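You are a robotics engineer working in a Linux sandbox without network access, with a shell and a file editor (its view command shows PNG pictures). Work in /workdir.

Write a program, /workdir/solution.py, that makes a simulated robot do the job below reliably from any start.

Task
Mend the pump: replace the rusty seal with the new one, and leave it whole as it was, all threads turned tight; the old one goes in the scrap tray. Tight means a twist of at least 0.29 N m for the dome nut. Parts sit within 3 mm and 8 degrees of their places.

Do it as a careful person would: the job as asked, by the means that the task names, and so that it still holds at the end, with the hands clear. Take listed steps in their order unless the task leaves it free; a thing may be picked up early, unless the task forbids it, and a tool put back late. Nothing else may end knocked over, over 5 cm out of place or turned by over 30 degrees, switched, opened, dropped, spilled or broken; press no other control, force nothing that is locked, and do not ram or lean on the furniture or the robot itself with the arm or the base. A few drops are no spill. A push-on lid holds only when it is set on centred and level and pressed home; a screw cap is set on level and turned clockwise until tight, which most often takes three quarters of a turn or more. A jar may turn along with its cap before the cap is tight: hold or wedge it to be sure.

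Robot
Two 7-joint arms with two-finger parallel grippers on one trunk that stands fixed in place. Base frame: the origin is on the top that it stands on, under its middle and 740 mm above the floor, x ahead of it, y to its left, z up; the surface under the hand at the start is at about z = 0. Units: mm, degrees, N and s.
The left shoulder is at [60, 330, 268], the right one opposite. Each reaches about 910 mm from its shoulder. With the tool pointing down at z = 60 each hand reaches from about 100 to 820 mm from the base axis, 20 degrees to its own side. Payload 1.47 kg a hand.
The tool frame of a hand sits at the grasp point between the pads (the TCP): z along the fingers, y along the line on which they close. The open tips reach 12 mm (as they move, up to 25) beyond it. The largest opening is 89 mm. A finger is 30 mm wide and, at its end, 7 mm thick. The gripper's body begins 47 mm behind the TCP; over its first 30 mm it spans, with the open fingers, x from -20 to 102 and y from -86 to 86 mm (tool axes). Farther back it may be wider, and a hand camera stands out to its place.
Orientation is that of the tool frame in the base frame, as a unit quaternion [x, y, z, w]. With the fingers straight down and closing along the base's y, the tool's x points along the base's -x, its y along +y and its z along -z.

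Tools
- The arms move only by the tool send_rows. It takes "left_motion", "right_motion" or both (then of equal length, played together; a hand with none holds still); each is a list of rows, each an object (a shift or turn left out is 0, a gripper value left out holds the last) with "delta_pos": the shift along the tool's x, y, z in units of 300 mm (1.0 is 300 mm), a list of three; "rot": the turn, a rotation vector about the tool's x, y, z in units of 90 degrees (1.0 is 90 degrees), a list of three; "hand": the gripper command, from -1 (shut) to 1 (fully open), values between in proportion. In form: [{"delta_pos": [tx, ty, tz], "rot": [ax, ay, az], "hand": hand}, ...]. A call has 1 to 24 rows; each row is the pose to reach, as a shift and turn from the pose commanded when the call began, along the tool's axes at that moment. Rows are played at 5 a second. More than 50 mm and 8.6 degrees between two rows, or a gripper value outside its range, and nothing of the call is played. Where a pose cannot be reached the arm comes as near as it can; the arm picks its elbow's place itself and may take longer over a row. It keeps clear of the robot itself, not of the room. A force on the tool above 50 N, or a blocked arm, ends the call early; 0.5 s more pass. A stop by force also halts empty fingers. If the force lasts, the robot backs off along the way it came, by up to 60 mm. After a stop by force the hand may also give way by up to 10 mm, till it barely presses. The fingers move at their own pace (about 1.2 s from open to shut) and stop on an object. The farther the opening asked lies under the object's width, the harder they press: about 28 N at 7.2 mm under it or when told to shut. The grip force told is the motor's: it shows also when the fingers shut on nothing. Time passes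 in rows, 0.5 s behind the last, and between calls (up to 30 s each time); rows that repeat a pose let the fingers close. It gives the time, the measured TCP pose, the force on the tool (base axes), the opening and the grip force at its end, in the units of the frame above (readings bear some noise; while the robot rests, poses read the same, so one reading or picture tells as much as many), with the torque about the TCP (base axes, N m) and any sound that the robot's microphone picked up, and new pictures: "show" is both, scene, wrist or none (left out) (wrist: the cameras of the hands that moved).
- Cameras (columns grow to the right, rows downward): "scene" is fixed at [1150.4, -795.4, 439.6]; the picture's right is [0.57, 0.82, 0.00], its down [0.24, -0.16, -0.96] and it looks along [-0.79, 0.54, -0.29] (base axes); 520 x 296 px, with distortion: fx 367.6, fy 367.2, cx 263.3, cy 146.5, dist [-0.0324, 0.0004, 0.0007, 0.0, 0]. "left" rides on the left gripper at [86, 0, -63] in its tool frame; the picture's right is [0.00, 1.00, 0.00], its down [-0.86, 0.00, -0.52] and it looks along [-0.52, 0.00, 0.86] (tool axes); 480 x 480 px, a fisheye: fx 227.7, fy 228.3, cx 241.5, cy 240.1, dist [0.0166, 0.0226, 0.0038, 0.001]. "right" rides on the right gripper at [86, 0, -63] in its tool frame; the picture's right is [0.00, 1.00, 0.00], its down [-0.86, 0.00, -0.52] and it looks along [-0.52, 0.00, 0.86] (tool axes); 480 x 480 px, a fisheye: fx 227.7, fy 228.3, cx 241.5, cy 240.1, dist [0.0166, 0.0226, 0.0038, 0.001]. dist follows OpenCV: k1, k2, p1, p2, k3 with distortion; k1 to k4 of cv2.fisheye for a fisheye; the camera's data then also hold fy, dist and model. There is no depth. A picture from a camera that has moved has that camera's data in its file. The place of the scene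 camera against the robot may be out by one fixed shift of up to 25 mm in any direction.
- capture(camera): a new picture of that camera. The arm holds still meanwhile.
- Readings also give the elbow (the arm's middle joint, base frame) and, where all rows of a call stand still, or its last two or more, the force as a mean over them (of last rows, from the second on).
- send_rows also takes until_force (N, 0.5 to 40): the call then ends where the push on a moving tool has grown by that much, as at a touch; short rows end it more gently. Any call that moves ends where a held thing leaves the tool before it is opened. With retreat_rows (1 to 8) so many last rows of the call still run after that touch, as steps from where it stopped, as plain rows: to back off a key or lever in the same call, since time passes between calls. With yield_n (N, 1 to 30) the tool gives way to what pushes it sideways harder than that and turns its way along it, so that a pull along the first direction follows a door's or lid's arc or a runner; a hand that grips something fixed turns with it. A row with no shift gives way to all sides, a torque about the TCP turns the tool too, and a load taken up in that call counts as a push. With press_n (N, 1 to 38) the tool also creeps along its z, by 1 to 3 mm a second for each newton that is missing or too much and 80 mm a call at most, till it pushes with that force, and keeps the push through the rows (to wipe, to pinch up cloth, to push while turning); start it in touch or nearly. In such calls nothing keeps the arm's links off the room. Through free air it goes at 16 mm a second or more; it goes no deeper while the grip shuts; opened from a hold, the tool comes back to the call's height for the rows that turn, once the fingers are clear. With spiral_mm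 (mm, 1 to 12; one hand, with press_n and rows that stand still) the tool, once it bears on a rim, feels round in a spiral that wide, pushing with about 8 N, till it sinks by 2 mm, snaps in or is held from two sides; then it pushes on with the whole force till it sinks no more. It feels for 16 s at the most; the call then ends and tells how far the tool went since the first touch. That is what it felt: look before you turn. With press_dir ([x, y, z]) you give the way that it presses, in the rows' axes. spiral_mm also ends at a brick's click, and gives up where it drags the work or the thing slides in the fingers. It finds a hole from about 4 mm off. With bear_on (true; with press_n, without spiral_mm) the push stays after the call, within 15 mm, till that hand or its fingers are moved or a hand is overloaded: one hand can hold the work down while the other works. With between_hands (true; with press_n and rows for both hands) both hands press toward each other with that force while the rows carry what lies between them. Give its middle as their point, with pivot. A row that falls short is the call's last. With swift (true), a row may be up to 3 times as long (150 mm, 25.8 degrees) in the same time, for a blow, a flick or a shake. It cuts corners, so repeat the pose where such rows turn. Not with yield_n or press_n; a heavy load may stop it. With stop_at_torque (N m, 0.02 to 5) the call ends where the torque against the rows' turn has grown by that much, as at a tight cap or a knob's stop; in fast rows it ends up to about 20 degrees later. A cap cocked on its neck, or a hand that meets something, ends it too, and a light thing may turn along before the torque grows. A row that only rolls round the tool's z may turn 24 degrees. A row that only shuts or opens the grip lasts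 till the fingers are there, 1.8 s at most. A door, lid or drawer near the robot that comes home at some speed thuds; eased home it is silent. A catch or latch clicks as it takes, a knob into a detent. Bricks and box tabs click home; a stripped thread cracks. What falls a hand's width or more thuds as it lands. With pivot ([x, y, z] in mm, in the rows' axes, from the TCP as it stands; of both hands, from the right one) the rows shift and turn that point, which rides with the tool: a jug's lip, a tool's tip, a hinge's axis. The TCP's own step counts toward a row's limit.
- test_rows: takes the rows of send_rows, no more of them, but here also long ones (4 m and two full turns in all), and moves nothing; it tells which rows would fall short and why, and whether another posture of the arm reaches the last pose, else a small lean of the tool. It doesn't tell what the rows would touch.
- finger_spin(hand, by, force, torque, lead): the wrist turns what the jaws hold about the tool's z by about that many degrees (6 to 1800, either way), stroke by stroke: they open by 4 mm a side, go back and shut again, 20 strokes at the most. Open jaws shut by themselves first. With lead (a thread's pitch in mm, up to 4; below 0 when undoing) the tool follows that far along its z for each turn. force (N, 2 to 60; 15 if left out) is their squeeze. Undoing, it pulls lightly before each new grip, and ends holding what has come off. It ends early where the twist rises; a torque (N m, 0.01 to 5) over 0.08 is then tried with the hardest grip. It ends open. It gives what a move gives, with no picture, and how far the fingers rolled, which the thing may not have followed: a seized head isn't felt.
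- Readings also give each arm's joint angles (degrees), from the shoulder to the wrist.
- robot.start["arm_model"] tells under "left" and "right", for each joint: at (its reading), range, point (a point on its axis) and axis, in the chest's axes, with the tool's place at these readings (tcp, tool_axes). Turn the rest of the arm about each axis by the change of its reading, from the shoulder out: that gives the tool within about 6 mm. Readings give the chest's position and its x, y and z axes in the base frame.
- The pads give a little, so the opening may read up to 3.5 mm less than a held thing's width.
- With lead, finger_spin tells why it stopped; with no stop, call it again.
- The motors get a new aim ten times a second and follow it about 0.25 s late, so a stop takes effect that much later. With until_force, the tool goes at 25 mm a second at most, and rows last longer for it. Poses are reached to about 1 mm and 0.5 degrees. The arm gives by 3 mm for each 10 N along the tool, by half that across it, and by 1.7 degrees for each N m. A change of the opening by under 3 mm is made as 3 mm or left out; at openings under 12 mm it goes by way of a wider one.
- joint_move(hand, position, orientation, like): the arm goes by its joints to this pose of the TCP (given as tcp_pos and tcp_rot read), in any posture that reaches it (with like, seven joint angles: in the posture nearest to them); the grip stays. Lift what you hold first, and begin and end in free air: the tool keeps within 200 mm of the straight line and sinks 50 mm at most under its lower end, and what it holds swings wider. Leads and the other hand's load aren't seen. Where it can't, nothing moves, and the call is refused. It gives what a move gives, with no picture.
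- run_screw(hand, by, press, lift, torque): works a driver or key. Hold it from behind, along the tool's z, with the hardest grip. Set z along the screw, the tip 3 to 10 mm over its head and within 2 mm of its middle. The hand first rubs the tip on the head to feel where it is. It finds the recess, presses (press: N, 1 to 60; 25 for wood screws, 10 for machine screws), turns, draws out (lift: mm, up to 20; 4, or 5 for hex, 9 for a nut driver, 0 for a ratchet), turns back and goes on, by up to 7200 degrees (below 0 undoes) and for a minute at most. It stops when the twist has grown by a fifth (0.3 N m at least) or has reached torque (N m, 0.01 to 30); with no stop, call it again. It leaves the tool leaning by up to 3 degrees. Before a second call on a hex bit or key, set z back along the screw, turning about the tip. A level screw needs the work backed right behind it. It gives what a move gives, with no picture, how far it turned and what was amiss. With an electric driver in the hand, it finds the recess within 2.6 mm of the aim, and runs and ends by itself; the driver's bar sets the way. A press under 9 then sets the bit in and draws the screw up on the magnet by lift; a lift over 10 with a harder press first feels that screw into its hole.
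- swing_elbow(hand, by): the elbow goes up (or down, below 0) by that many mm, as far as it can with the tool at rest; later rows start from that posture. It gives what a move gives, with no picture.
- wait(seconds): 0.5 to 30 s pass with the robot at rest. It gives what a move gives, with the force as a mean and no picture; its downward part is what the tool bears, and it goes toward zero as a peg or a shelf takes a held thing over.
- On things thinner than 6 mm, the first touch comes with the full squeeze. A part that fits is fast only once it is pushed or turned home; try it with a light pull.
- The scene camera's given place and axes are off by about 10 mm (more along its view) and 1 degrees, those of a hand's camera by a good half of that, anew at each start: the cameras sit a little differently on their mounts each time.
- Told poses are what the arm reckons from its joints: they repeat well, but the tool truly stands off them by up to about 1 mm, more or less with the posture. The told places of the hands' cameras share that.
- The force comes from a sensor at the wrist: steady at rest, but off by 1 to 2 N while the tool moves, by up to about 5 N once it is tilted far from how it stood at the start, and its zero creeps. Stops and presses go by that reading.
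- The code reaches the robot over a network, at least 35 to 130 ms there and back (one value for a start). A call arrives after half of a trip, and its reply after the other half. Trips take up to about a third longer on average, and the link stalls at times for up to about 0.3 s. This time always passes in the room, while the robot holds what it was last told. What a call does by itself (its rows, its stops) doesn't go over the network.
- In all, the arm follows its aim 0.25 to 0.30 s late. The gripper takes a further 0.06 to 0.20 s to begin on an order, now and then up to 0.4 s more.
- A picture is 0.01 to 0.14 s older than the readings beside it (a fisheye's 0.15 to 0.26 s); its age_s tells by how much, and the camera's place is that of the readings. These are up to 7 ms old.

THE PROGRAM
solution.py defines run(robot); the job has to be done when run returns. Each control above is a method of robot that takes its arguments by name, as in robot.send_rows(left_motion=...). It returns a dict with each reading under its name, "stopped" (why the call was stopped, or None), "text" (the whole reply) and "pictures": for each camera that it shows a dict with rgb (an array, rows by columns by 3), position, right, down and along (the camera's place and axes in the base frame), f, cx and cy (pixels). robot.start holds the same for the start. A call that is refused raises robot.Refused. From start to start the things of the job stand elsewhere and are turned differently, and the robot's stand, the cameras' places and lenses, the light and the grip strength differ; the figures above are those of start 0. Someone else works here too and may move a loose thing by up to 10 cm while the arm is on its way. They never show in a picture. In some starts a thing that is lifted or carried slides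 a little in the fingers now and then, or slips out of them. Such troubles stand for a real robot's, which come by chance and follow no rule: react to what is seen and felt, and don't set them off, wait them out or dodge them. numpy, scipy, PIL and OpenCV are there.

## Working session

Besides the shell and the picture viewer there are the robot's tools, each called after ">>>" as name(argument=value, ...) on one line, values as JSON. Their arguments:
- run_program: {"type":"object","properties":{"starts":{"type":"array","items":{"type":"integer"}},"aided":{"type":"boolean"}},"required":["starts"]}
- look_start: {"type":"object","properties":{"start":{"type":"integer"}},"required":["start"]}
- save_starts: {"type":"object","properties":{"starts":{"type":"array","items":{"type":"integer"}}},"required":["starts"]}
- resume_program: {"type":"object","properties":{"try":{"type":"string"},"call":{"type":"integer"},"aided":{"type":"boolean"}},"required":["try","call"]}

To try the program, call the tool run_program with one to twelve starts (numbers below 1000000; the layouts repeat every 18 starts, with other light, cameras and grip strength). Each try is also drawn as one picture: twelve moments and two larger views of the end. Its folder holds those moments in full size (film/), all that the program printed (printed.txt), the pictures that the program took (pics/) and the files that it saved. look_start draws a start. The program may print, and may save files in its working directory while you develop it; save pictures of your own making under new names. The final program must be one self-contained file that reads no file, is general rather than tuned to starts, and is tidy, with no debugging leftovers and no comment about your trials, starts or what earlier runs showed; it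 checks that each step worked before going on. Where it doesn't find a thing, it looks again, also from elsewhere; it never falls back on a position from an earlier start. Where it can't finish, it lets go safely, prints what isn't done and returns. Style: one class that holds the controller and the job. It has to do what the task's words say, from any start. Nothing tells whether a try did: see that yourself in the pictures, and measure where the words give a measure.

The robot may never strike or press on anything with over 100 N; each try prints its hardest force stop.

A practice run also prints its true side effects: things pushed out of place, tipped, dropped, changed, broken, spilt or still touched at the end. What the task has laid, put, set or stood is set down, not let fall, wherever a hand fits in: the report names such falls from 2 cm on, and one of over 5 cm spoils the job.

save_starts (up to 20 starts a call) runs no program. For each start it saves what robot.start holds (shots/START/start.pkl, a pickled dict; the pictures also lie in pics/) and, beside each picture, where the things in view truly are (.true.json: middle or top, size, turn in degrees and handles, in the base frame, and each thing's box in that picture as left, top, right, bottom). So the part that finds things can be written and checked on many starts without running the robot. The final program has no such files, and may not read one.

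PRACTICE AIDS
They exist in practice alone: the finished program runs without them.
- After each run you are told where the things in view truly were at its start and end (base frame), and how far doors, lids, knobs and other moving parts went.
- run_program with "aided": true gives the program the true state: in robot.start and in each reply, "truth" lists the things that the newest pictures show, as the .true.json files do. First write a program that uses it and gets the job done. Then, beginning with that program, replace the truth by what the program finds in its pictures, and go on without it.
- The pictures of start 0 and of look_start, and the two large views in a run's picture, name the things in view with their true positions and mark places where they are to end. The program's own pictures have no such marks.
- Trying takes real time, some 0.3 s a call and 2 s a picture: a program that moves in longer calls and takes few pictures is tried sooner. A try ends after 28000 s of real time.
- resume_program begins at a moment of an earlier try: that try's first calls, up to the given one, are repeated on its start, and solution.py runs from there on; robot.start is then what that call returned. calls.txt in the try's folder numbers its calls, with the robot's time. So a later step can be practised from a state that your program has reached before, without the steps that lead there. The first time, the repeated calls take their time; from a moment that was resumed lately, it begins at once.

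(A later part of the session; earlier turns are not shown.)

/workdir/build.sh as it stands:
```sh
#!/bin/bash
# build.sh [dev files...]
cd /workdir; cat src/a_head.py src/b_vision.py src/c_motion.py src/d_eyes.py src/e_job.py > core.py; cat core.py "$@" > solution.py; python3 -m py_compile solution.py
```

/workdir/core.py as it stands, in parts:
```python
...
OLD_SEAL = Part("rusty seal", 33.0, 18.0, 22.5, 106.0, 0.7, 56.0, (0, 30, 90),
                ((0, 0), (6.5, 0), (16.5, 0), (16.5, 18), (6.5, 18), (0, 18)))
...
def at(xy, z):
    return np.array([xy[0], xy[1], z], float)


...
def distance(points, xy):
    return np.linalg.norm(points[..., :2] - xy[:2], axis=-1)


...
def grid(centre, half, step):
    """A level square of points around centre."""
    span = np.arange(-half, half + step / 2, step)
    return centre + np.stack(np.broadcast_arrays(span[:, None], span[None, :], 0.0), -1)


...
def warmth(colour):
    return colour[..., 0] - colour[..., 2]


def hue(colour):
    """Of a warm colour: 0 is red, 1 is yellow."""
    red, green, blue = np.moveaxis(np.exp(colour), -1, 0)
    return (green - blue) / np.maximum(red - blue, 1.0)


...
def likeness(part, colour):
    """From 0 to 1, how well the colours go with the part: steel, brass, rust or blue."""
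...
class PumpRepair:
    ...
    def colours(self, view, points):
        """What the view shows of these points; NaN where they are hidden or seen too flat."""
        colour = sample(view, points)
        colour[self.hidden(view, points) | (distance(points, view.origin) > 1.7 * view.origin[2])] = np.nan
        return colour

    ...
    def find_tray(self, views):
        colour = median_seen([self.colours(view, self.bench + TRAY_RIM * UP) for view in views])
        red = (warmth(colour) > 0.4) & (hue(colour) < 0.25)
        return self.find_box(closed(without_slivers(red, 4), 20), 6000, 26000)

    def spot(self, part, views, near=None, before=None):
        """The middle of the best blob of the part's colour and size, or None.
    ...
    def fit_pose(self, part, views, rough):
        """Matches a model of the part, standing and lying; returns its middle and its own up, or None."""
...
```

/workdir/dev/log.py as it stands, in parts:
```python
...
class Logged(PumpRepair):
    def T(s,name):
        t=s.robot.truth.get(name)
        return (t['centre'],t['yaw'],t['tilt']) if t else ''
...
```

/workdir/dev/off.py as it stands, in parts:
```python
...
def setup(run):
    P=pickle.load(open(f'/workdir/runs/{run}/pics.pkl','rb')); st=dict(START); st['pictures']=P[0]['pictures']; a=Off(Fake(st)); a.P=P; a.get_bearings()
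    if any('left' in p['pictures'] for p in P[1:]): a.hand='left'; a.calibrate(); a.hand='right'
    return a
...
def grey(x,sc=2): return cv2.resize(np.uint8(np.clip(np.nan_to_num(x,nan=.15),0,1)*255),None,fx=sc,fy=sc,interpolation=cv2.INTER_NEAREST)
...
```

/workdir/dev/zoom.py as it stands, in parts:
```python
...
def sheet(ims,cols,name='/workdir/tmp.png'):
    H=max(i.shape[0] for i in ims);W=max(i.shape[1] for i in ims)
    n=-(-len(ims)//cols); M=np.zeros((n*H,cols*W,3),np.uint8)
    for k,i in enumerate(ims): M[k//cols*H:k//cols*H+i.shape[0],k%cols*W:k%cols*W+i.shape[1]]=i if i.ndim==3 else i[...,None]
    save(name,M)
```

View /workdir/tmp.png

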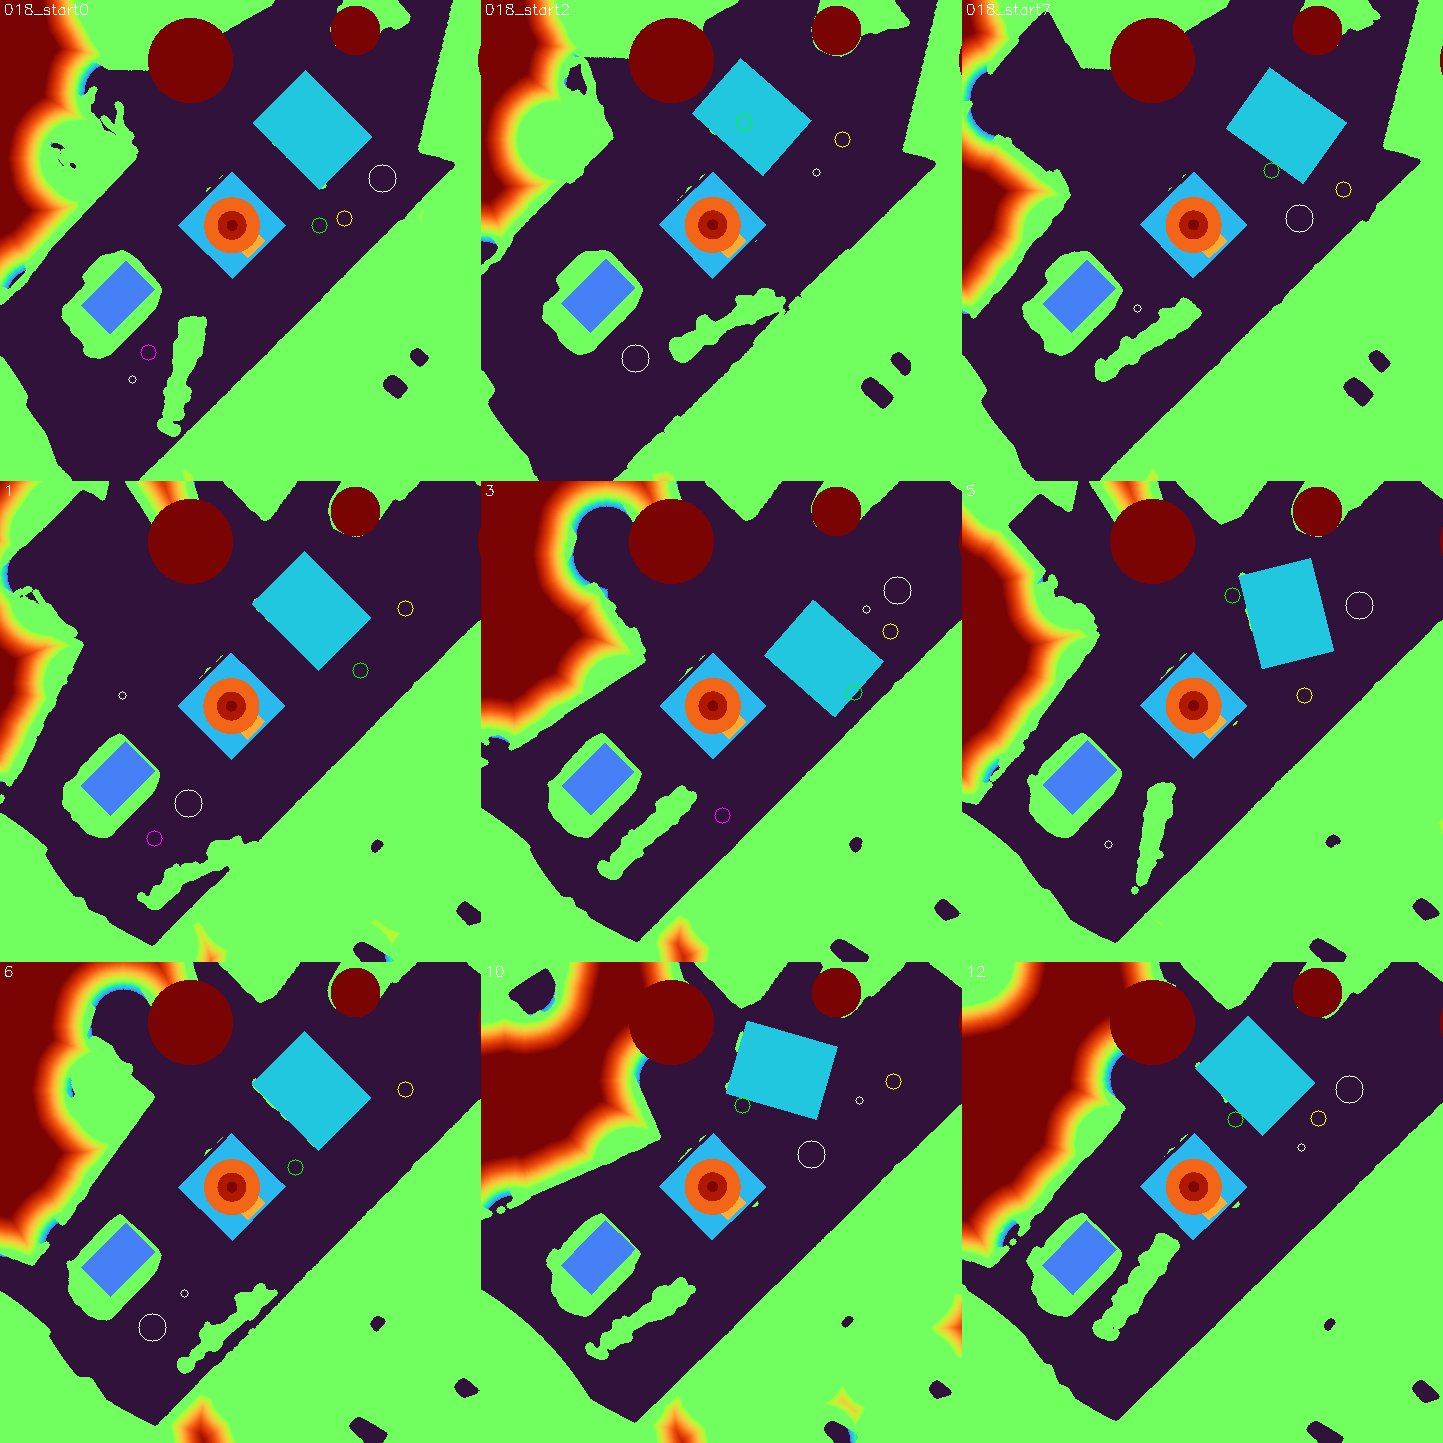

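```bash
cd /workdir && ./build.sh dev/log.py && grep -c REACH solution.py
```

```text
4
```

>>> run_program(starts=[4,13,5,10,12,14], aided=true)

```text
start 4: the program ran to its end; ended at 1052 s after 535 calls; force stops 0; side effects: none; picture: runs/026_start4/film.png
truly, at the start (base frame, mm): new seal middle [274.0, 6.0, 21.0], turned 98.0 degrees; impeller middle [318.0, -177.0, 133.0], turned 135.0 degrees; dome nut middle [318.0, -177.0, 152.0], turned 135.0 degrees; rusty seal middle [318.0, -177.0, 115.0], turned 135.0 degrees; scrap tray top [467.0, -410.0, 4.0], turned 135.0 degrees; leaflet middle [342.0, -612.0, 133.0], turned 134.0 degrees; coolant pump middle [318.0, -177.0, 76.0], turned 135.0 degrees; scrap tray middle [467.0, -410.0, 14.0], turned 135.0 degrees; spares board middle [223.0, 15.0, 6.0], turned 152.0 degrees; pump spanner middle [542.0, -326.0, 25.0], turned 123.0 degrees; spanner rest middle [542.0, -326.0, 11.0], turned 123.0 degrees
truly, at the end (base frame, mm): new seal middle [318.0, -177.0, 115.0], turned 116.0 degrees; impeller middle [319.0, -177.0, 133.0], turned 134.0 degrees; dome nut middle [318.0, -177.0, 152.0], turned 121.0 degrees; rusty seal middle [468.0, -411.0, 13.0], turned 104.0 degrees; scrap tray top [467.0, -410.0, 4.0], turned 135.0 degrees; leaflet middle [342.0, -612.0, 133.0], turned 134.0 degrees; scrap tray middle [467.0, -410.0, 14.0], turned 135.0 degrees; pump spanner middle [542.0, -326.0, 25.0], turned 123.0 degrees; spanner rest middle [542.0, -326.0, 11.0], turned 123.0 degrees; spares board middle [223.0, 15.0, 6.0], turned 152.0 degrees
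0 t0 STEP get_bearings
23 t52 axis [ 317.2 -175.8] yaw 44.9 ([318.0, -177.0, 76.0], 135.0, 0) seal [270.  14.] tray [ 463.5 -406.5]
23 t52 STEP take_off dome nut
32 t68 proud dome nut -0.5 0.0
55 t101 axis [ 318.1 -176.3]
63 t108 wring 1 [0.14, 0.01, 0.18, 0.18, 0.13, 0.1, 0.06, -0.02] 17.2
71 t284 set_down dome nut [ 600. -516.] 161 0.0
87 t314 STEP take_off impeller
96 t324 proud impeller 0.1 0.0
120 t353 set_down impeller [ 698. -444.] 120 0.0
137 t384 STEP take_off rusty seal
143 t393 proud rusty seal 0.4 0.0
188 t447 set_down rusty seal [ 466.5 -410.5] 135 0.0
210 t480 STEP press_on new seal
224 t500 locate new seal right [273.    6.5  21. ] [0. 0. 1.] 10.8 ([274.0, 6.0, 21.0], 98.0, 0)
224 t500 reach new seal [273.    6.5  21. ] 188 0.0
234 t522 w 32.9 [273.1   5.8  37.4]
234 t522 set_down new seal [ 674. -538.] 111 0.0
251 t556 locate new seal right [ 675.  -537.5    9. ] [0. 0. 1.] 11.8 ([675.0, -538.0, 9.0], 22.0, 0)
328 t656 proud new seal 0.0 25
328 t656 STEP press_on impeller
342 t676 locate impeller right [ 696. -446.   11.] [0. 0. 1.] 7.5 ([697.0, -446.0, 9.0], 90.0, 0)
429 t782 proud impeller -0.5 25
429 t782 STEP screw_on dome nut
440 t799 locate dome nut right [ 600. -516.   10.] [0. 0. 1.] 2.3 ([600.0, -517.0, 10.0], -19.0, 0)
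496 t1019 proud dome nut 0.1 0.0
516 t1044 wring -1 [0.33, 0.35, 0.35, 0.28, 0.28, 0.25, 0.25, 0.27] 18.9
519 t1048 STEP let_go
520 t1049 STEP rest
The pump is mended.
elbow min -323 t 1052.3 calls 521 cpu 15

start 13: the program ran to its end; ended at 1137 s after 526 calls; force stops 0; side effects: none; picture: runs/026_start13/film.png
truly, at the start (base frame, mm): new seal middle [361.0, -50.0, 9.0], turned -6.0 degrees; impeller middle [354.0, -212.0, 133.0], turned 135.0 degrees; dome nut middle [354.0, -212.0, 152.0], turned 135.0 degrees; rusty seal middle [354.0, -212.0, 115.0], turned 135.0 degrees; scrap tray top [502.0, -445.0, 4.0], turned 135.0 degrees; coolant pump middle [354.0, -212.0, 76.0], turned 135.0 degrees; spares board middle [163.0, -49.0, 6.0], turned 135.0 degrees; leaflet middle [308.0, -615.0, 133.0], turned 123.0 degrees; pump spanner middle [542.0, -316.0, 25.0], turned 122.0 degrees; spanner rest middle [542.0, -316.0, 11.0], turned 122.0 degrees; scrap tray middle [502.0, -445.0, 14.0], turned 135.0 degrees
truly, at the end (base frame, mm): new seal middle [354.0, -212.0, 115.0], turned 17.0 degrees; impeller middle [354.0, -212.0, 133.0], turned 134.0 degrees; dome nut middle [354.0, -212.0, 152.0], turned 79.0 degrees; rusty seal middle [502.0, -445.0, 13.0], turned 105.0 degrees; scrap tray top [502.0, -446.0, 4.0], turned 135.0 degrees; scrap tray middle [502.0, -446.0, 14.0], turned 135.0 degrees; leaflet middle [308.0, -615.0, 133.0], turned 123.0 degrees; pump spanner middle [542.0, -316.0, 25.0], turned 122.0 degrees; spanner rest middle [542.0, -316.0, 11.0], turned 122.0 degrees; coolant pump middle [354.0, -212.0, 76.0], turned 135.0 degrees
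0 t0 STEP get_bearings
22 t54 axis [ 352.9 -212.9] yaw 44.8 ([354.0, -212.0, 76.0], 135.0, 0) seal [362. -54.] tray [ 497. -443.]
22 t54 STEP take_off dome nut
29 t67 proud dome nut -0.4 0.0
45 t95 axis [ 353.5 -212.7]
53 t104 wring 1 [0.29, 0.25, 0.1, 0.16, 0.16, 0.01, 0.11, 0.03] 17.2
58 t280 set_down dome nut [ 680. -494.] 155 0.0
74 t312 STEP take_off impeller
83 t324 proud impeller 0.1 0.0
110 t358 set_down impeller [ 566. -590.] 103 0.0
126 t390 STEP take_off rusty seal
132 t399 proud rusty seal 0.2 0.0
177 t457 set_down rusty seal [ 501.5 -446.5] 135 0.0
196 t490 STEP press_on new seal
210 t511 locate new seal right [361.5 -50.5  10. ] [0. 0. 1.] 12.7 ([361.0, -50.0, 9.0], -6.0, 0)
210 t511 reach new seal [361.5 -50.5  10. ] 173 0.0
217 t529 w 32.8 [361.3 -50.8  26.3]
217 t529 set_down new seal [ 560. -696.] 94 0.0
234 t565 locate new seal right [ 560.5 -696.    10. ] [0. 0. 1.] 15.4 ([561.0, -695.0, 9.0], -86.0, 0)
305 t667 proud new seal 0.1 25
305 t667 STEP press_on impeller
319 t689 locate impeller right [ 564.5 -590.5   14. ] [0. 0. 1.] 7.2 ([565.0, -589.0, 9.0], 73.0, 0)
409 t806 proud impeller -0.2 25
409 t806 STEP screw_on dome nut
423 t827 locate dome nut right [ 680.5 -493.    11. ] [0. 0. 1.] 4.3 ([681.0, -492.0, 10.0], -24.0, 0)
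485 t1098 proud dome nut -0.2 0.0
508 t1126 wring -1 [0.37, 0.32, 0.3, 0.28, 0.3, 0.27, 0.25, 0.24] 19.1
512 t1133 STEP let_go
513 t1134 STEP rest
The pump is mended.
elbow min -320 t 1136.6 calls 514 cpu 15

start 5: the program ran to its end; ended at 1093 s after 544 calls; force stops 0; side effects: none; picture: runs/026_start5/film.png
truly, at the start (base frame, mm): new seal middle [171.0, -171.0, 9.0], turned 151.0 degrees; impeller middle [389.0, -247.0, 133.0], turned 135.0 degrees; dome nut middle [389.0, -247.0, 152.0], turned 135.0 degrees; rusty seal middle [389.0, -247.0, 115.0], turned 135.0 degrees; scrap tray top [537.0, -481.0, 4.0], turned 135.0 degrees; coolant pump middle [389.0, -247.0, 76.0], turned 135.0 degrees; spares board middle [204.0, -60.0, 6.0], turned 104.0 degrees; leaflet middle [361.0, -630.0, 133.0], turned 144.0 degrees
truly, at the end (base frame, mm): new seal middle [389.0, -247.0, 115.0], turned 40.0 degrees; impeller middle [389.0, -247.0, 133.0], turned 135.0 degrees; dome nut middle [389.0, -247.0, 152.0], turned 92.0 degrees; rusty seal middle [537.0, -483.0, 13.0], turned 135.0 degrees; scrap tray top [538.0, -481.0, 4.0], turned 135.0 degrees; leaflet middle [361.0, -630.0, 133.0], turned 144.0 degrees; scrap tray middle [538.0, -481.0, 14.0], turned 135.0 degrees; coolant pump middle [389.0, -247.0, 76.0], turned 135.0 degrees; pump spanner middle [640.0, -322.0, 25.0], turned 170.0 degrees; spanner rest middle [640.0, -322.0, 11.0], turned 170.0 degrees
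0 t0 STEP get_bearings
22 t52 axis [ 388.3 -247.9] yaw 44.9 ([389.0, -247.0, 76.0], 135.0, 0) seal [ 168. -170.] tray [ 531. -477.]
22 t52 STEP take_off dome nut
30 t66 proud dome nut -0.4 0.0
55 t101 axis [ 388.6 -246.8]
63 t110 wring 1 [0.31, 0.19, 0.28, 0.24, 0.19, 0.16, -0.0, 0.04] 17.1
68 t286 set_down dome nut [ 698. -442.] 160 0.0
86 t317 STEP take_off impeller
92 t325 proud impeller 0.0 0.0
119 t358 set_down impeller [370. -36.] 173 0.0
134 t384 STEP take_off rusty seal
140 t394 proud rusty seal 0.1 0.0
185 t447 set_down rusty seal [ 537. -481.] 135 0.0
207 t482 STEP press_on new seal
231 t528 locate new seal left [ 170. -171.   10.] [0. 0. 1.] 13.5 ([171.0, -171.0, 9.0], 151.0, 0)
231 t528 reach new seal [ 167.  -180.5   10. ] 252 -8.0
239 t546 w 33.8 [ 167.6 -178.4   27.6]
239 t546 set_down new seal [334.  46.] 134 -8.0
259 t582 locate new seal right [340.5  38.    8. ] [0. 0. 1.] 13.5 ([342.0, 38.0, 9.0], 33.0, 0)
327 t674 proud new seal -0.1 25
327 t674 STEP press_on impeller
340 t692 locate impeller right [367.5 -37.5   7. ] [0. 0. 1.] 6.0 ([371.0, -37.0, 9.0], 173.0, 0)
   ! 409 stopped in row 2 (right hand): the held thing left the tool; the commanded pose is now the measured one
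   ! 418 stopped in row 2 (right hand): the held thing left the tool; the commanded pose is now the measured one
420 t800 proud impeller -0.1 25
420 t800 STEP screw_on dome nut
431 t816 locate dome nut right [ 697.5 -441.     8. ] [0. 0. 1.] 4.0 ([698.0, -443.0, 10.0], -20.0, 0)
498 t1051 proud dome nut 0.1 0.0
527 t1085 wring -1 [0.26, 0.37, 0.39, 0.31, 0.38, 0.29, 0.31, 0.29] 18.6
530 t1089 STEP let_go
531 t1090 STEP rest
The pump is mended.
elbow min -303 t 1092.8 calls 532 cpu 15

start 10: the program ran to its end; ended at 1117 s after 528 calls; force stops 0; side effects: none; picture: runs/026_start10/film.png
truly, at the start (base frame, mm): new seal middle [230.0, -191.0, 9.0], turned -110.0 degrees; impeller middle [389.0, -247.0, 133.0], turned 135.0 degrees; dome nut middle [389.0, -247.0, 152.0], turned 135.0 degrees; rusty seal middle [389.0, -247.0, 115.0], turned 135.0 degrees; scrap tray top [537.0, -481.0, 4.0], turned 135.0 degrees; leaflet middle [294.0, -578.0, 133.0], turned 114.0 degrees; coolant pump middle [389.0, -247.0, 76.0], turned 135.0 degrees; scrap tray middle [537.0, -481.0, 14.0], turned 135.0 degrees; spares board middle [154.0, -112.0, 6.0], turned 164.0 degrees
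truly, at the end (base frame, mm): new seal middle [389.0, -247.0, 115.0], turned -153.0 degrees; impeller middle [389.0, -247.0, 133.0], turned 135.0 degrees; dome nut middle [389.0, -247.0, 152.0], turned 47.0 degrees; rusty seal middle [536.0, -482.0, 13.0], turned 136.0 degrees; scrap tray top [538.0, -481.0, 4.0], turned 135.0 degrees; leaflet middle [294.0, -578.0, 133.0], turned 114.0 degrees; scrap tray middle [538.0, -481.0, 14.0], turned 135.0 degrees; pump spanner middle [633.0, -375.0, 25.0], turned 125.0 degrees; coolant pump middle [389.0, -247.0, 76.0], turned 135.0 degrees; spanner rest middle [633.0, -375.0, 11.0], turned 125.0 degrees
0 t0 STEP get_bearings
22 t54 axis [ 388.4 -247.5] yaw 44.4 ([389.0, -247.0, 76.0], 135.0, 0) seal [ 226. -190.] tray [ 531.5 -477.5]
22 t54 STEP take_off dome nut
29 t67 proud dome nut -0.8 0.0
47 t97 axis [ 388.7 -247.9]
55 t105 wring 1 [0.23, 0.29, 0.27, 0.24, 0.14, 0.18, 0.1, 0.1] 17.2
63 t283 set_down dome nut [324. -30.] 179 0.0
78 t310 STEP take_off impeller
87 t323 proud impeller -0.3 0.0
113 t355 set_down impeller [ 560. -658.] 97 0.0
129 t387 STEP take_off rusty seal
138 t400 proud rusty seal -0.1 0.0
180 t454 set_down rusty seal [ 536.5 -482.5] 135 0.0
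199 t486 STEP press_on new seal
224 t535 locate new seal left [ 230.  -190.5   10. ] [0. 0. 1.] 10.2 ([230.0, -191.0, 9.0], -110.0, 0)
224 t535 reach new seal [ 234.6 -192.4   10. ] 158 0.0
231 t554 w 32.8 [ 234.6 -192.2   25.5]
231 t554 set_down new seal [266.  32.] 125 0.0
247 t588 locate new seal right [264.5  35.   10. ] [0. 0. 1.] 11.9 ([264.0, 36.0, 9.0], -145.0, 0)
327 t695 proud new seal -0.1 25
327 t695 STEP press_on impeller
341 t717 locate impeller right [ 558.5 -655.5    8. ] [0. 0. 1.] 5.4 ([560.0, -657.0, 9.0], 97.0, 0)
422 t826 proud impeller -0.1 25
422 t826 STEP screw_on dome nut
433 t842 locate dome nut right [324. -30.  10.] [0. 0. 1.] 4.4 ([324.0, -29.0, 10.0], -1.0, 0)
489 t1073 proud dome nut 0.0 0.0
519 t1109 wring -1 [0.3, 0.3, 0.29, 0.21, 0.27, 0.27, 0.19, 0.2] 19.2
522 t1113 STEP let_go
523 t1114 STEP rest
The pump is mended.
elbow min -299 t 1116.6 calls 524 cpu 15

start 12: the program ran to its end; ended at 1941 s after 974 calls; force stops 0; side effects: none; picture: runs/026_start12/film.png
truly, at the start (base frame, mm): new seal middle [252.0, -164.0, 15.0], turned -161.0 degrees; impeller middle [389.0, -247.0, 133.0], turned 135.0 degrees; dome nut middle [389.0, -247.0, 152.0], turned 135.0 degrees; rusty seal middle [389.0, -247.0, 115.0], turned 135.0 degrees; scrap tray top [537.0, -481.0, 4.0], turned 135.0 degrees; leaflet middle [334.0, -588.0, 133.0], turned 140.0 degrees; scrap tray middle [537.0, -481.0, 14.0], turned 135.0 degrees; pump spanner middle [573.0, -349.0, 25.0], turned 145.0 degrees; coolant pump middle [389.0, -247.0, 76.0], turned 135.0 degrees; spanner rest middle [573.0, -349.0, 11.0], turned 145.0 degrees
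truly, at the end (base frame, mm): 
 t982 locate rusty seal right [ 538.5 -481.    12. ] [0. 0. 1.] 6.1 ([538.0, -481.0, 14.0], -164.0, 180)
459 t982 reach rusty seal [ 538.5 -481.    12. ] 72 0.0
467 t998 w 33.3 [ 538.5 -481.2   29. ]
467 t998 set_down rusty seal [ 622. -266.] 136 0.0
507 t1074 locate rusty seal right [ 621.5 -266.     8. ] [0. 0. 1.] 7.7 ([622.0, -266.0, 9.0], -102.0, 180)
525 t1105 set_down rusty seal [ 538.5 -480.5] 135 0.0
Setback: the rusty seal is not in the tray
580 t1208 locate rusty seal right [ 538.5 -481.5   12. ] [0. 0. 1.] 8.0 ([538.0, -481.0, 13.0], -58.0, 180)
580 t1208 reach rusty seal [ 538.5 -481.5   12. ] 72 0.0
590 t1231 w 33.7 [ 538.7 -481.5   29. ]
590 t1231 set_down rusty seal [ 622. -266.] 136 0.0
   ! 591 stopped in row 8 (right hand): the held thing left the tool; the commanded pose is now the measured one
Setback: stopped in row 8 (right hand): the held thing left the tool; the commanded pose is now the measured one
630 t1317 locate rusty seal right [ 531.5 -476.5   12. ] [0. 0. 1.] 6.2 ([539.0, -482.0, 13.0], -58.0, 180)
630 t1317 reach rusty seal [ 531.5 -476.5   12. ] 73 0.0
640 t1335 w 33.7 [ 532.1 -477.    30.3]
640 t1335 set_down rusty seal [ 622. -266.] 136 0.0
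680 t1413 locate rusty seal right [ 622.5 -266.     8. ] [0. 0. 1.] 7.6 ([623.0, -266.0, 10.0], 13.0, 180)
698 t1445 set_down rusty seal [ 539.5 -481.5] 135 0.0
Setback: the rusty seal is not in the tray
753 t1552 locate rusty seal right [ 539.5 -481.5   11. ] [0. 0. 1.] 6.2 ([540.0, -481.0, 14.0], 58.0, 180)
753 t1552 reach rusty seal [ 539.5 -481.5   11. ] 72 0.0
761 t1569 w 34.0 [ 539.2 -481.4   30. ]
761 t1569 set_down rusty seal [ 622. -266.] 136 0.0
801 t1646 locate rusty seal right [ 623.  -266.5    8. ] [0. 0. 1.] 8.5 ([623.0, -267.0, 9.0], 130.0, 180)
822 t1682 set_down rusty seal [ 539.5 -482.2] 134 0.0
Setback: the rusty seal is not in the tray
877 t1788 locate rusty seal right [ 539.5 -483.    12. ] [0. 0. 1.] 6.3 ([540.0, -483.0, 14.0], 172.0, 180)
877 t1788 reach rusty seal [ 539.5 -483.    12. ] 72 0.0
884 t1804 w 33.7 [ 539.6 -482.8   29.7]
884 t1804 set_down rusty seal [ 622. -266.] 136 0.0
924 t1882 locate rusty seal right [ 622.5 -266.     8. ] [0. 0. 1.] 8.0 ([623.0, -266.0, 10.0], -126.0, 180)
942 t1915 set_down rusty seal [ 539.5 -481.5] 135 0.0
Setback: the rusty seal is not in the tray
956 t1936 STEP let_go
957 t1938 STEP rest
Not done: scrap the rusty seal, fit the new seal, fit the impeller, screw the dome nut tight
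elbow min -327 t 1940.8 calls 958 cpu 107

start 14: the program ran to its end; ended at 1127 s after 539 calls; force stops 0; side effects: none; picture: runs/026_start14/film.png
truly, at the start (base frame, mm): new seal middle [252.0, -117.0, 16.0], turned -22.0 degrees; impeller middle [389.0, -247.0, 133.0], turned 135.0 degrees; dome nut middle [389.0, -247.0, 152.0], turned 135.0 degrees; rusty seal middle [389.0, -247.0, 115.0], turned 135.0 degrees; scrap tray top [537.0, -481.0, 4.0], turned 135.0 degrees; coolant pump middle [389.0, -247.0, 76.0], turned 135.0 degrees; leaflet middle [343.0, -634.0, 133.0], turned 123.0 degrees; spares board middle [139.0, -135.0, 6.0], turned 148.0 degrees; scrap tray middle [537.0, -481.0, 14.0], turned 135.0 degrees
truly, at the end (base frame, mm): new seal middle [389.0, -248.0, 115.0], turned -56.0 degrees; impeller middle [389.0, -248.0, 133.0], turned 135.0 degrees; dome nut middle [389.0, -248.0, 152.0], turned 46.0 degrees; rusty seal middle [538.0, -481.0, 13.0], turned 135.0 degrees; scrap tray top [538.0, -481.0, 4.0], turned 135.0 degrees; leaflet middle [343.0, -634.0, 133.0], turned 123.0 degrees; scrap tray middle [538.0, -481.0, 14.0], turned 135.0 degrees; pump spanner middle [631.0, -376.0, 25.0], turned 156.0 degrees; coolant pump middle [389.0, -248.0, 76.0], turned 135.0 degrees; spanner rest middle [631.0, -376.0, 11.0], turned 156.0 degrees
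0 t0 STEP get_bearings
22 t53 axis [ 389.9 -246.8] yaw 44.6 ([389.0, -247.0, 76.0], 135.0, 0) seal [ 256. -118.] tray [ 532. -475.]
22 t53 STEP take_off dome nut
31 t68 proud dome nut -0.1 0.0
55 t105 axis [ 389.4 -247.3]
63 t113 wring 1 [0.18, 0.28, 0.25, 0.1, 0.06, 0.08, 0.11, -0.01] 17.2
74 t298 set_down dome nut [272. -16.] 186 0.0
92 t328 STEP take_off impeller
101 t339 proud impeller 0.7 0.0
125 t369 set_down impeller [ 592. -656.] 99 0.0
142 t401 STEP take_off rusty seal
150 t413 proud rusty seal 0.8 0.0
191 t463 set_down rusty seal [ 538.5 -480.5] 135 0.0
212 t496 STEP press_on new seal
239 t546 locate new seal left [ 251.5 -117.    16. ] [ 0.4 -0.3  0.9] 13.1 ([252.0, -117.0, 16.0], -22.0, 30)
239 t546 reach new seal [ 259.5 -123.    16. ] 143 0.0
249 t567 w 33.6 [ 259.5 -123.5   26.2]
249 t567 set_down new seal [206.  12.] 115 0.0
265 t598 locate new seal right [197.5  28.    9. ] [0. 0. 1.] 13.8 ([197.0, 28.0, 9.0], -45.0, 0)
333 t690 proud new seal -0.2 25
333 t690 STEP press_on impeller
347 t711 locate impeller right [ 590. -657.   11.] [0. 0. 1.] 9.8 ([589.0, -657.0, 9.0], 98.0, 0)
427 t816 proud impeller -0.2 25
427 t816 STEP screw_on dome nut
438 t832 locate dome nut right [271.5 -16.   10. ] [0. 0. 1.] 4.5 ([272.0, -17.0, 10.0], 6.0, 0)
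510 t1096 proud dome nut 0.1 0.0
530 t1119 wring -1 [0.4, 0.31, 0.31, 0.23, 0.26, 0.31, 0.26, 0.22] 19.2
533 t1123 STEP let_go
534 t1124 STEP rest
The pump is mended.
elbow min -300 t 1126.9 calls 535 cpu 15
```

```bash
cd /workdir && head -32 runs/026_start12/printed.txt | cut -c1-150; for s in 4 13 5 10 14; do grep finger runs/026_start$s/trace.txt | tail -2 | cut -c1-330; done
```

```text
0 t0 STEP get_bearings
22 t53 axis [ 388.5 -247.4] yaw 44.3 ([389.0, -247.0, 76.0], 135.0, 0) seal [ 254. -164.] tray [ 529.5 -475.5]
22 t53 STEP take_off dome nut
29 t66 proud dome nut -0.4 0.0
49 t97 axis [ 388.7 -247.7]
57 t106 wring 1 [0.18, 0.26, 0.11, 0.23, 0.03, 0.02, 0.02, -0.01] 17.3
63 t283 set_down dome nut [312. -32.] 180 0.0
79 t312 STEP take_off impeller
85 t320 proud impeller 0.4 0.0
106 t347 set_down impeller [252.  28.] 192 0.0
121 t374 STEP take_off rusty seal
127 t384 proud rusty seal 0.2 0.0
   ! 167 heard: thud stopped in row 12 (right hand): the held thing left the tool; the commanded pose is now the measured one
Setback: stopped in row 12 (right hand): the held thing left the tool; the commanded pose is now the measured one
206 t508 locate rusty seal right [ 533.5 -467.5   13. ] [0. 0. 1.] 8.6 ([533.0, -445.0, 155.0], 84.0, 0)
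206 t508 reach rusty seal [ 533.5 -467.5   13. ] 64 0.0
217 t532 w 32.6 [ 533.  -468.    29.2]
217 t532 set_down rusty seal [ 622. -266.] 136 0.0
257 t609 locate rusty seal right [ 621.5 -264.5    8. ] [0. 0. 1.] 7.9 ([622.0, -265.0, 9.0], 46.0, 180)
281 t647 set_down rusty seal [ 537.5 -479.5] 135 0.0
Setback: the rusty seal is not in the tray
336 t752 locate rusty seal right [ 538. -480.   13.] [0. 0. 1.] 5.8 ([538.0, -480.0, 14.0], 90.0, 180)
336 t752 reach rusty seal [ 538. -480.   13.] 73 0.0
343 t766 w 34.0 [ 537.9 -479.9   29.4]
343 t766 set_down rusty seal [ 622. -266.] 136 0.0
383 t842 locate rusty seal right [ 622.5 -266.     8. ] [0. 0. 1.] 8.1 ([623.0, -267.0, 9.0], 153.0, 180)
404 t877 set_down rusty seal [ 538.5 -480.5] 135 0.0
Setback: the rusty seal is not in the tray
459 t982 locate rusty seal right [ 538.5 -481.    12. ] [0. 0. 1.] 6.1 ([538.0, -481.0, 14.0], -164.0, 180)
459 t982 reach rusty seal [ 538.5 -481.    12. ] 72 0.0
467 t998 w 33.3 [ 538.5 -481.2   29. ]
467 t998 set_down rusty seal [ 622. -266.] 136 0.0
485 959.2 finger r [318.1, -176.1, 168.4] y70 F [0.1, -0.6, -0.1] Tz 0.01 w 26.5 e-256 l-0  fingers rolled: 720.0 strokes: 5
488 1008.7 finger r [317.8, -175.8, 166.9] y107 F [0.0, -0.6, 0.0] Tz 0.01 w 26.9 e-264 l0 U fingers rolled: 549.0 strokes: 5 stopped: the twist at the wrist rose to the torque asked for
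471 1053.2 finger r [353.5, -212.6, 167.9] y141 F [-0.3, 0.2, -0.2] Tz 0.0 w 26.5 e-245 l-1  fingers rolled: 696.0 strokes: 6
473 1079.7 finger r [353.6, -212.6, 167.3] y17 F [-0.2, 0.0, -0.2] Tz 0.0 w 26.5 e-198 l-0 U fingers rolled: 114.0 strokes: 4 stopped: the twist at the wrist rose to the torque asked for
485 986.9 finger r [389.0, -246.0, 169.9] y53 F [-0.1, 0.1, 0.5] Tz 0.02 w 26.2 e-198 l-1  fingers rolled: 720.0 strokes: 5
490 1039.6 finger r [388.7, -246.6, 167.6] y77 F [-0.2, 0.0, 0.4] Tz 0.03 w 27.0 e-199 l1 U fingers rolled: 547.0 strokes: 5 stopped: the twist at the wrist rose to the torque asked for
478 1004.6 finger r [388.5, -248.2, 170.6] y53 F [1.2, 0.6, -0.6] Tz -0.02 w 26.5 e-195 l1  fingers rolled: 720.0 strokes: 5
480 1062.6 finger r [388.9, -248.0, 168.9] y139 F [1.4, 0.6, -0.5] Tz -0.03 w 26.5 e-215 l1 U fingers rolled: 623.0 strokes: 6 stopped: the twist at the wrist rose to the torque asked for
497 1066.0 finger r [390.3, -248.4, 167.9] y54 F [0.2, -0.3, 0.7] Tz 0.0 w 27.2 e-198 l0  fingers rolled: 720.0 strokes: 7
502 1083.0 finger r [389.5, -247.5, 167.6] y44 F [0.5, -0.2, 0.3] Tz 0.0 w 27.2 e-197 l0 U fingers rolled: 10.0 strokes: 2 stopped: the twist at the wrist rose to the torque asked for
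```

```bash
cd /workdir && cat > dev/t5.py <<'E'
from dev.off import *
ims=[]
for r in sys.argv[1:]:
    a=setup(r); P=[p for p in a.P if p['tag']=='take_off' and 'right' in p['pictures']]
    V=a.V(P[2:4]); xy=a.tray.middle; t=a.find_tray(V); s=a.spot(OLD_SEAL,V,near=xy)
    pts=grid(at(T(P[3])['rusty seal']['centre'],14),70,.5)
    c=a.colours(V[0],pts); m=(distance(pts,pts[140,140])>8)&(distance(pts,pts[140,140])<14); o=(distance(pts,pts[140,140])>24)&(distance(pts,pts[140,140])<34)
    print(r,t and t.middle,s,'seal warm %.2f hue %.2f'%(np.nanmedian(warmth(c)[m]),np.nanmedian(hue(c)[m])),'tray %.2f %.2f'%(np.nanmedian(warmth(c)[o]),np.nanmedian(hue(c)[o])))
    ims+=[rgb(c,1),np.dstack([grey(likeness(OLD_SEAL,c),1)]*3)]
sheet(ims,6)
E
python3 -m dev.t5 026_start12 026_start4 026_start13 026_start5 026_start10 026_start14 018_start0 018_start2 018_start7
```

```text
Traceback (most recent call last):
  File "/workdir/dev/t5.py", line 5, in <module>
    V=a.V(P[2:4]); xy=a.tray.middle; t=a.find_tray(V); s=a.spot(OLD_SEAL,V,near=xy)
                                       ~~~~~~~~~~~^^^
  File "/workdir/core.py", line 652, in find_tray
    red = (warmth(colour) > 0.4) & (hue(colour) < 0.25)
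           ~~~~~~^^^^^^^^
  File "/workdir/core.py", line 152, in warmth
    return colour[..., 0] - colour[..., 2]
           ~~~~~~^^^^^^^^
IndexError: too many indices for array: array is 0-dimensional, but 1 were indexed
```

```bash
cd /workdir && cat > dev/t5.py <<'E'
from dev.off import *
ims=[]
for r in sys.argv[1:]:
    a=setup(r); P=[p for p in a.P[7:] if 'right' in p['pictures'] and abs(p['now']['right_tcp_pos'][2]-170)<3 and T(p).get('rusty seal',{'centre':[0,0,99]})['centre'][2]<20] if 0 else [p for p in a.P[7:] if 'right' in p['pictures'] and abs(p['pictures']['right']['position'][2]-233)<6 and T(p).get('rusty seal',{'centre':[0,0,99]})['centre'][2]<20]
    V=a.V(P[:2]); xy=a.tray.middle; t=a.find_tray(V); s=a.spot(OLD_SEAL,V,near=xy)
    pts=grid(at(T(P[0])['rusty seal']['centre'],18),70,.5)
    c=a.colours(V[0],pts); m=(distance(pts,pts[140,140])>8)&(distance(pts,pts[140,140])<14); o=(distance(pts,pts[140,140])>24)&(distance(pts,pts[140,140])<34)
    print(r,t and t.middle,s,'seal warm %.2f hue %.2f'%(np.nanmedian(warmth(c)[m]),np.nanmedian(hue(c)[m])),'tray %.2f %.2f'%(np.nanmedian(warmth(c)[o]),np.nanmedian(hue(c)[o])), a.fit_pose(OLD_SEAL,V,at(xy,13)),'%.1f'%a.score)
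    ims+=[rgb(c,1),np.dstack([grey(likeness(OLD_SEAL,c),1)]*3)]
sheet(ims,6)
E
python3 -m dev.t5 026_start12 026_start4 026_start13 026_start5 026_start10 026_start14 018_start0 018_start2 018_start7
```

```text
026_start12 [ 539. -481.] None seal warm 0.34 hue 0.63 tray 0.72 0.04 (array([ 537.5, -481.5,   15. ]), array([0., 0., 1.])) 5.6
026_start4 [ 466.5 -410.5] [ 465.5 -408.5    9. ] seal warm 1.10 hue 0.34 tray 0.64 0.03 (array([ 467. , -411.5,   14. ]), array([0., 0., 1.])) 9.6
026_start13 [ 501.5 -446.5] [ 501. -447.   19.] seal warm 1.29 hue 0.37 tray 0.85 0.07 (array([ 501. , -446.5,   12. ]), array([0., 0., 1.])) 12.0
026_start5 [ 538. -481.] [ 537. -481.    9.] seal warm 1.03 hue 0.34 tray 0.66 0.02 (array([ 537. , -481.5,    9. ]), array([0., 0., 1.])) 9.6
026_start10 [ 536.5 -482.5] [ 535.5 -483.5   19. ] seal warm 1.15 hue 0.34 tray 0.70 0.05 (array([ 535. , -482.5,   12. ]), array([0., 0., 1.])) 9.4
026_start14 [ 538.5 -480.5] [ 538. -481.   19.] seal warm 1.23 hue 0.35 tray 0.77 0.04 (array([ 538. , -479.5,   10. ]), array([0., 0., 1.])) 9.7
018_start0 [ 539. -481.] [ 538. -481.   19.] seal warm 1.22 hue 0.36 tray 0.71 0.07 (array([ 538.5, -481. ,   12. ]), array([0., 0., 1.])) 12.0
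018_start2 [ 536.5 -481.5] [ 534.5 -478.5    9. ] seal warm 1.22 hue 0.35 tray 0.74 0.05 (array([ 535.5, -482. ,   14. ]), array([0., 0., 1.])) 10.0
018_start7 [ 537.5 -482.5] [ 537.5 -482.5   19. ] seal warm 1.28 hue 0.37 tray 0.68 0.08 (array([ 536.5, -482.5,   12. ]), array([0., 0., 1.])) 11.0
```

View /workdir/tmp.png

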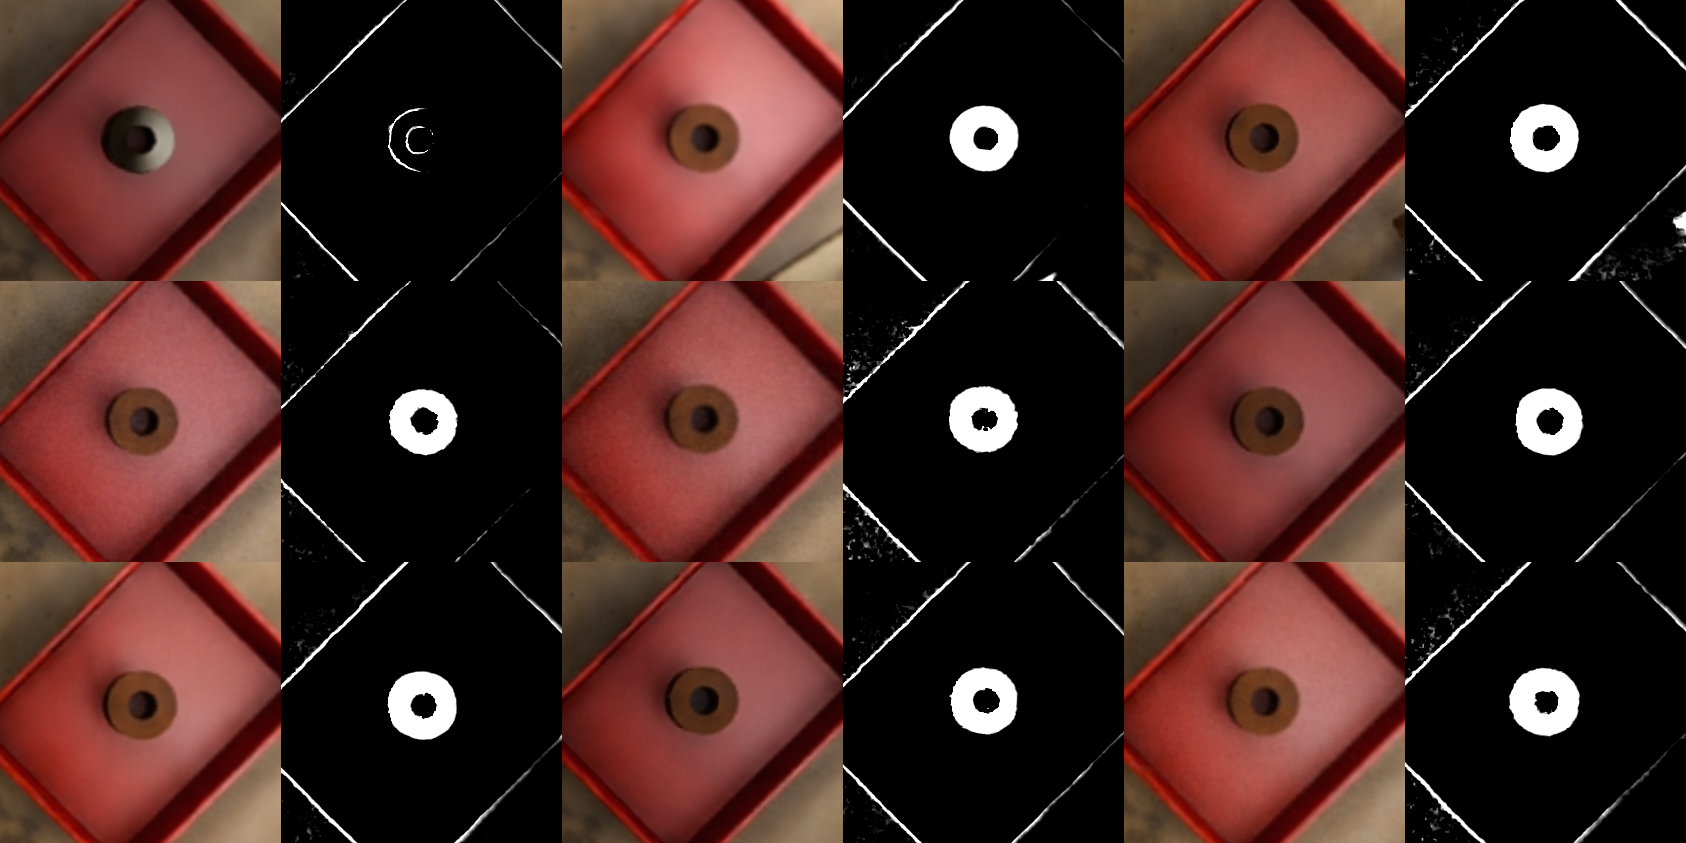

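```bash
cd /workdir && grep -n -B1 -A1 ' 48[01]\.' runs/026_start4/calls.txt | head; sed -n 1,5p runs/026_start4/calls.txt; grep -n -B2 -A2 ' 49[01]\.' runs/026_start13/calls.txt | head;  grep -B3 -A2 'STEP press_on new' runs/026_start4/trace.txt runs/026_start13/trace.txt | cut -c1-120; cat dev/nutdata.py
```

```text
221-221 478.4 s send_rows
222:222 480.5 s send_rows
223:223 481.3 s send_rows
224-224 482.3 s send_rows
1 5.5 s send_rows
2 7.7 s send_rows
3 13.1 s send_rows
4 18.1 s send_rows
5 23.5 s send_rows
205-205 487.2 s send_rows
206-206 489.5 s send_rows
207:207 490.4 s send_rows
208:208 491.4 s send_rows
209-209 492.5 s send_rows
210-210 493.6 s send_rows
runs/026_start4/trace.txt-209 478.4 send_r r [317.8, -176.4, 141.5] y161 F [0.1, -0.5, -0.1] Tz 0.0 w 16.8 e-293 l0 
runs/026_start4/trace.txt-210 480.5 send_r r [317.8, -176.9, 199.6] y161 F [0.1, -0.4, 0.0] Tz 0.0 w 16.8 e-317 l-0 
runs/026_start4/trace.txt-# proud rusty seal -7.9 0.0
runs/026_start4/trace.txt:# STEP press_on new seal
runs/026_start4/trace.txt-211 481.3 send_r r [319.0, -176.0, 200.4] y161 F [-0.1, -0.3, 0.0] Tz 0.0 w 16.8 e-317 l0 
runs/026_start4/trace.txt-212 482.3 send_r r [318.8, -176.0, 200.3] y161 F [-0.1, -0.4, -0.1] Tz 0.0 w 16.8 e-317 l0 
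--
runs/026_start13/trace.txt-195 487.2 send_r r [353.7, -212.6, 141.7] y152 F [0.4, -0.2, 0.3] Tz 0.0 w 17.2 e-151 l0 
runs/026_start13/trace.txt-196 489.5 send_r r [353.7, -212.9, 199.1] y152 F [0.3, -0.1, 0.0] Tz 0.0 w 17.2 e-157 l0 
runs/026_start13/trace.txt-# proud rusty seal -7.5 0.0
runs/026_start13/trace.txt:# STEP press_on new seal
runs/026_start13/trace.txt-197 490.4 send_r r [353.7, -212.4, 200.3] y152 F [0.2, -0.3, 0.1] Tz 0.0 w 17.2 e-158 l0 
runs/026_start13/trace.txt-198 491.4 send_r r [353.7, -212.4, 200.2] y152 F [0.2, -0.2, 0.0] Tz -0.01 w 17.2 e-158 l0 
from dev.off import *
def pairs(runs,name):
    out=[]
    for r in runs:
        a=setup(r); P=a.P; i=7
        while i<len(P)-1:
            p,q=P[i],P[i+1]; t,u=T(p).get(name),T(q).get(name)
            h=list(p['pictures'])[0]
            if p['tag']=='locate '+name and q['tag']==p['tag'] and t and u and t['centre']==u['centre'] and p['now'][h+'_tcp_pos'][2]<215:
                d=[np.linalg.norm(np.array(x['now'][h+'_tcp_pos'][:2])-t['centre'][:2]) for x in(p,q)]
                if max(d)<32: out.append((r,i,a,a.V([i,i+1]),t))
                i+=2
            else: i+=1
    return out
```

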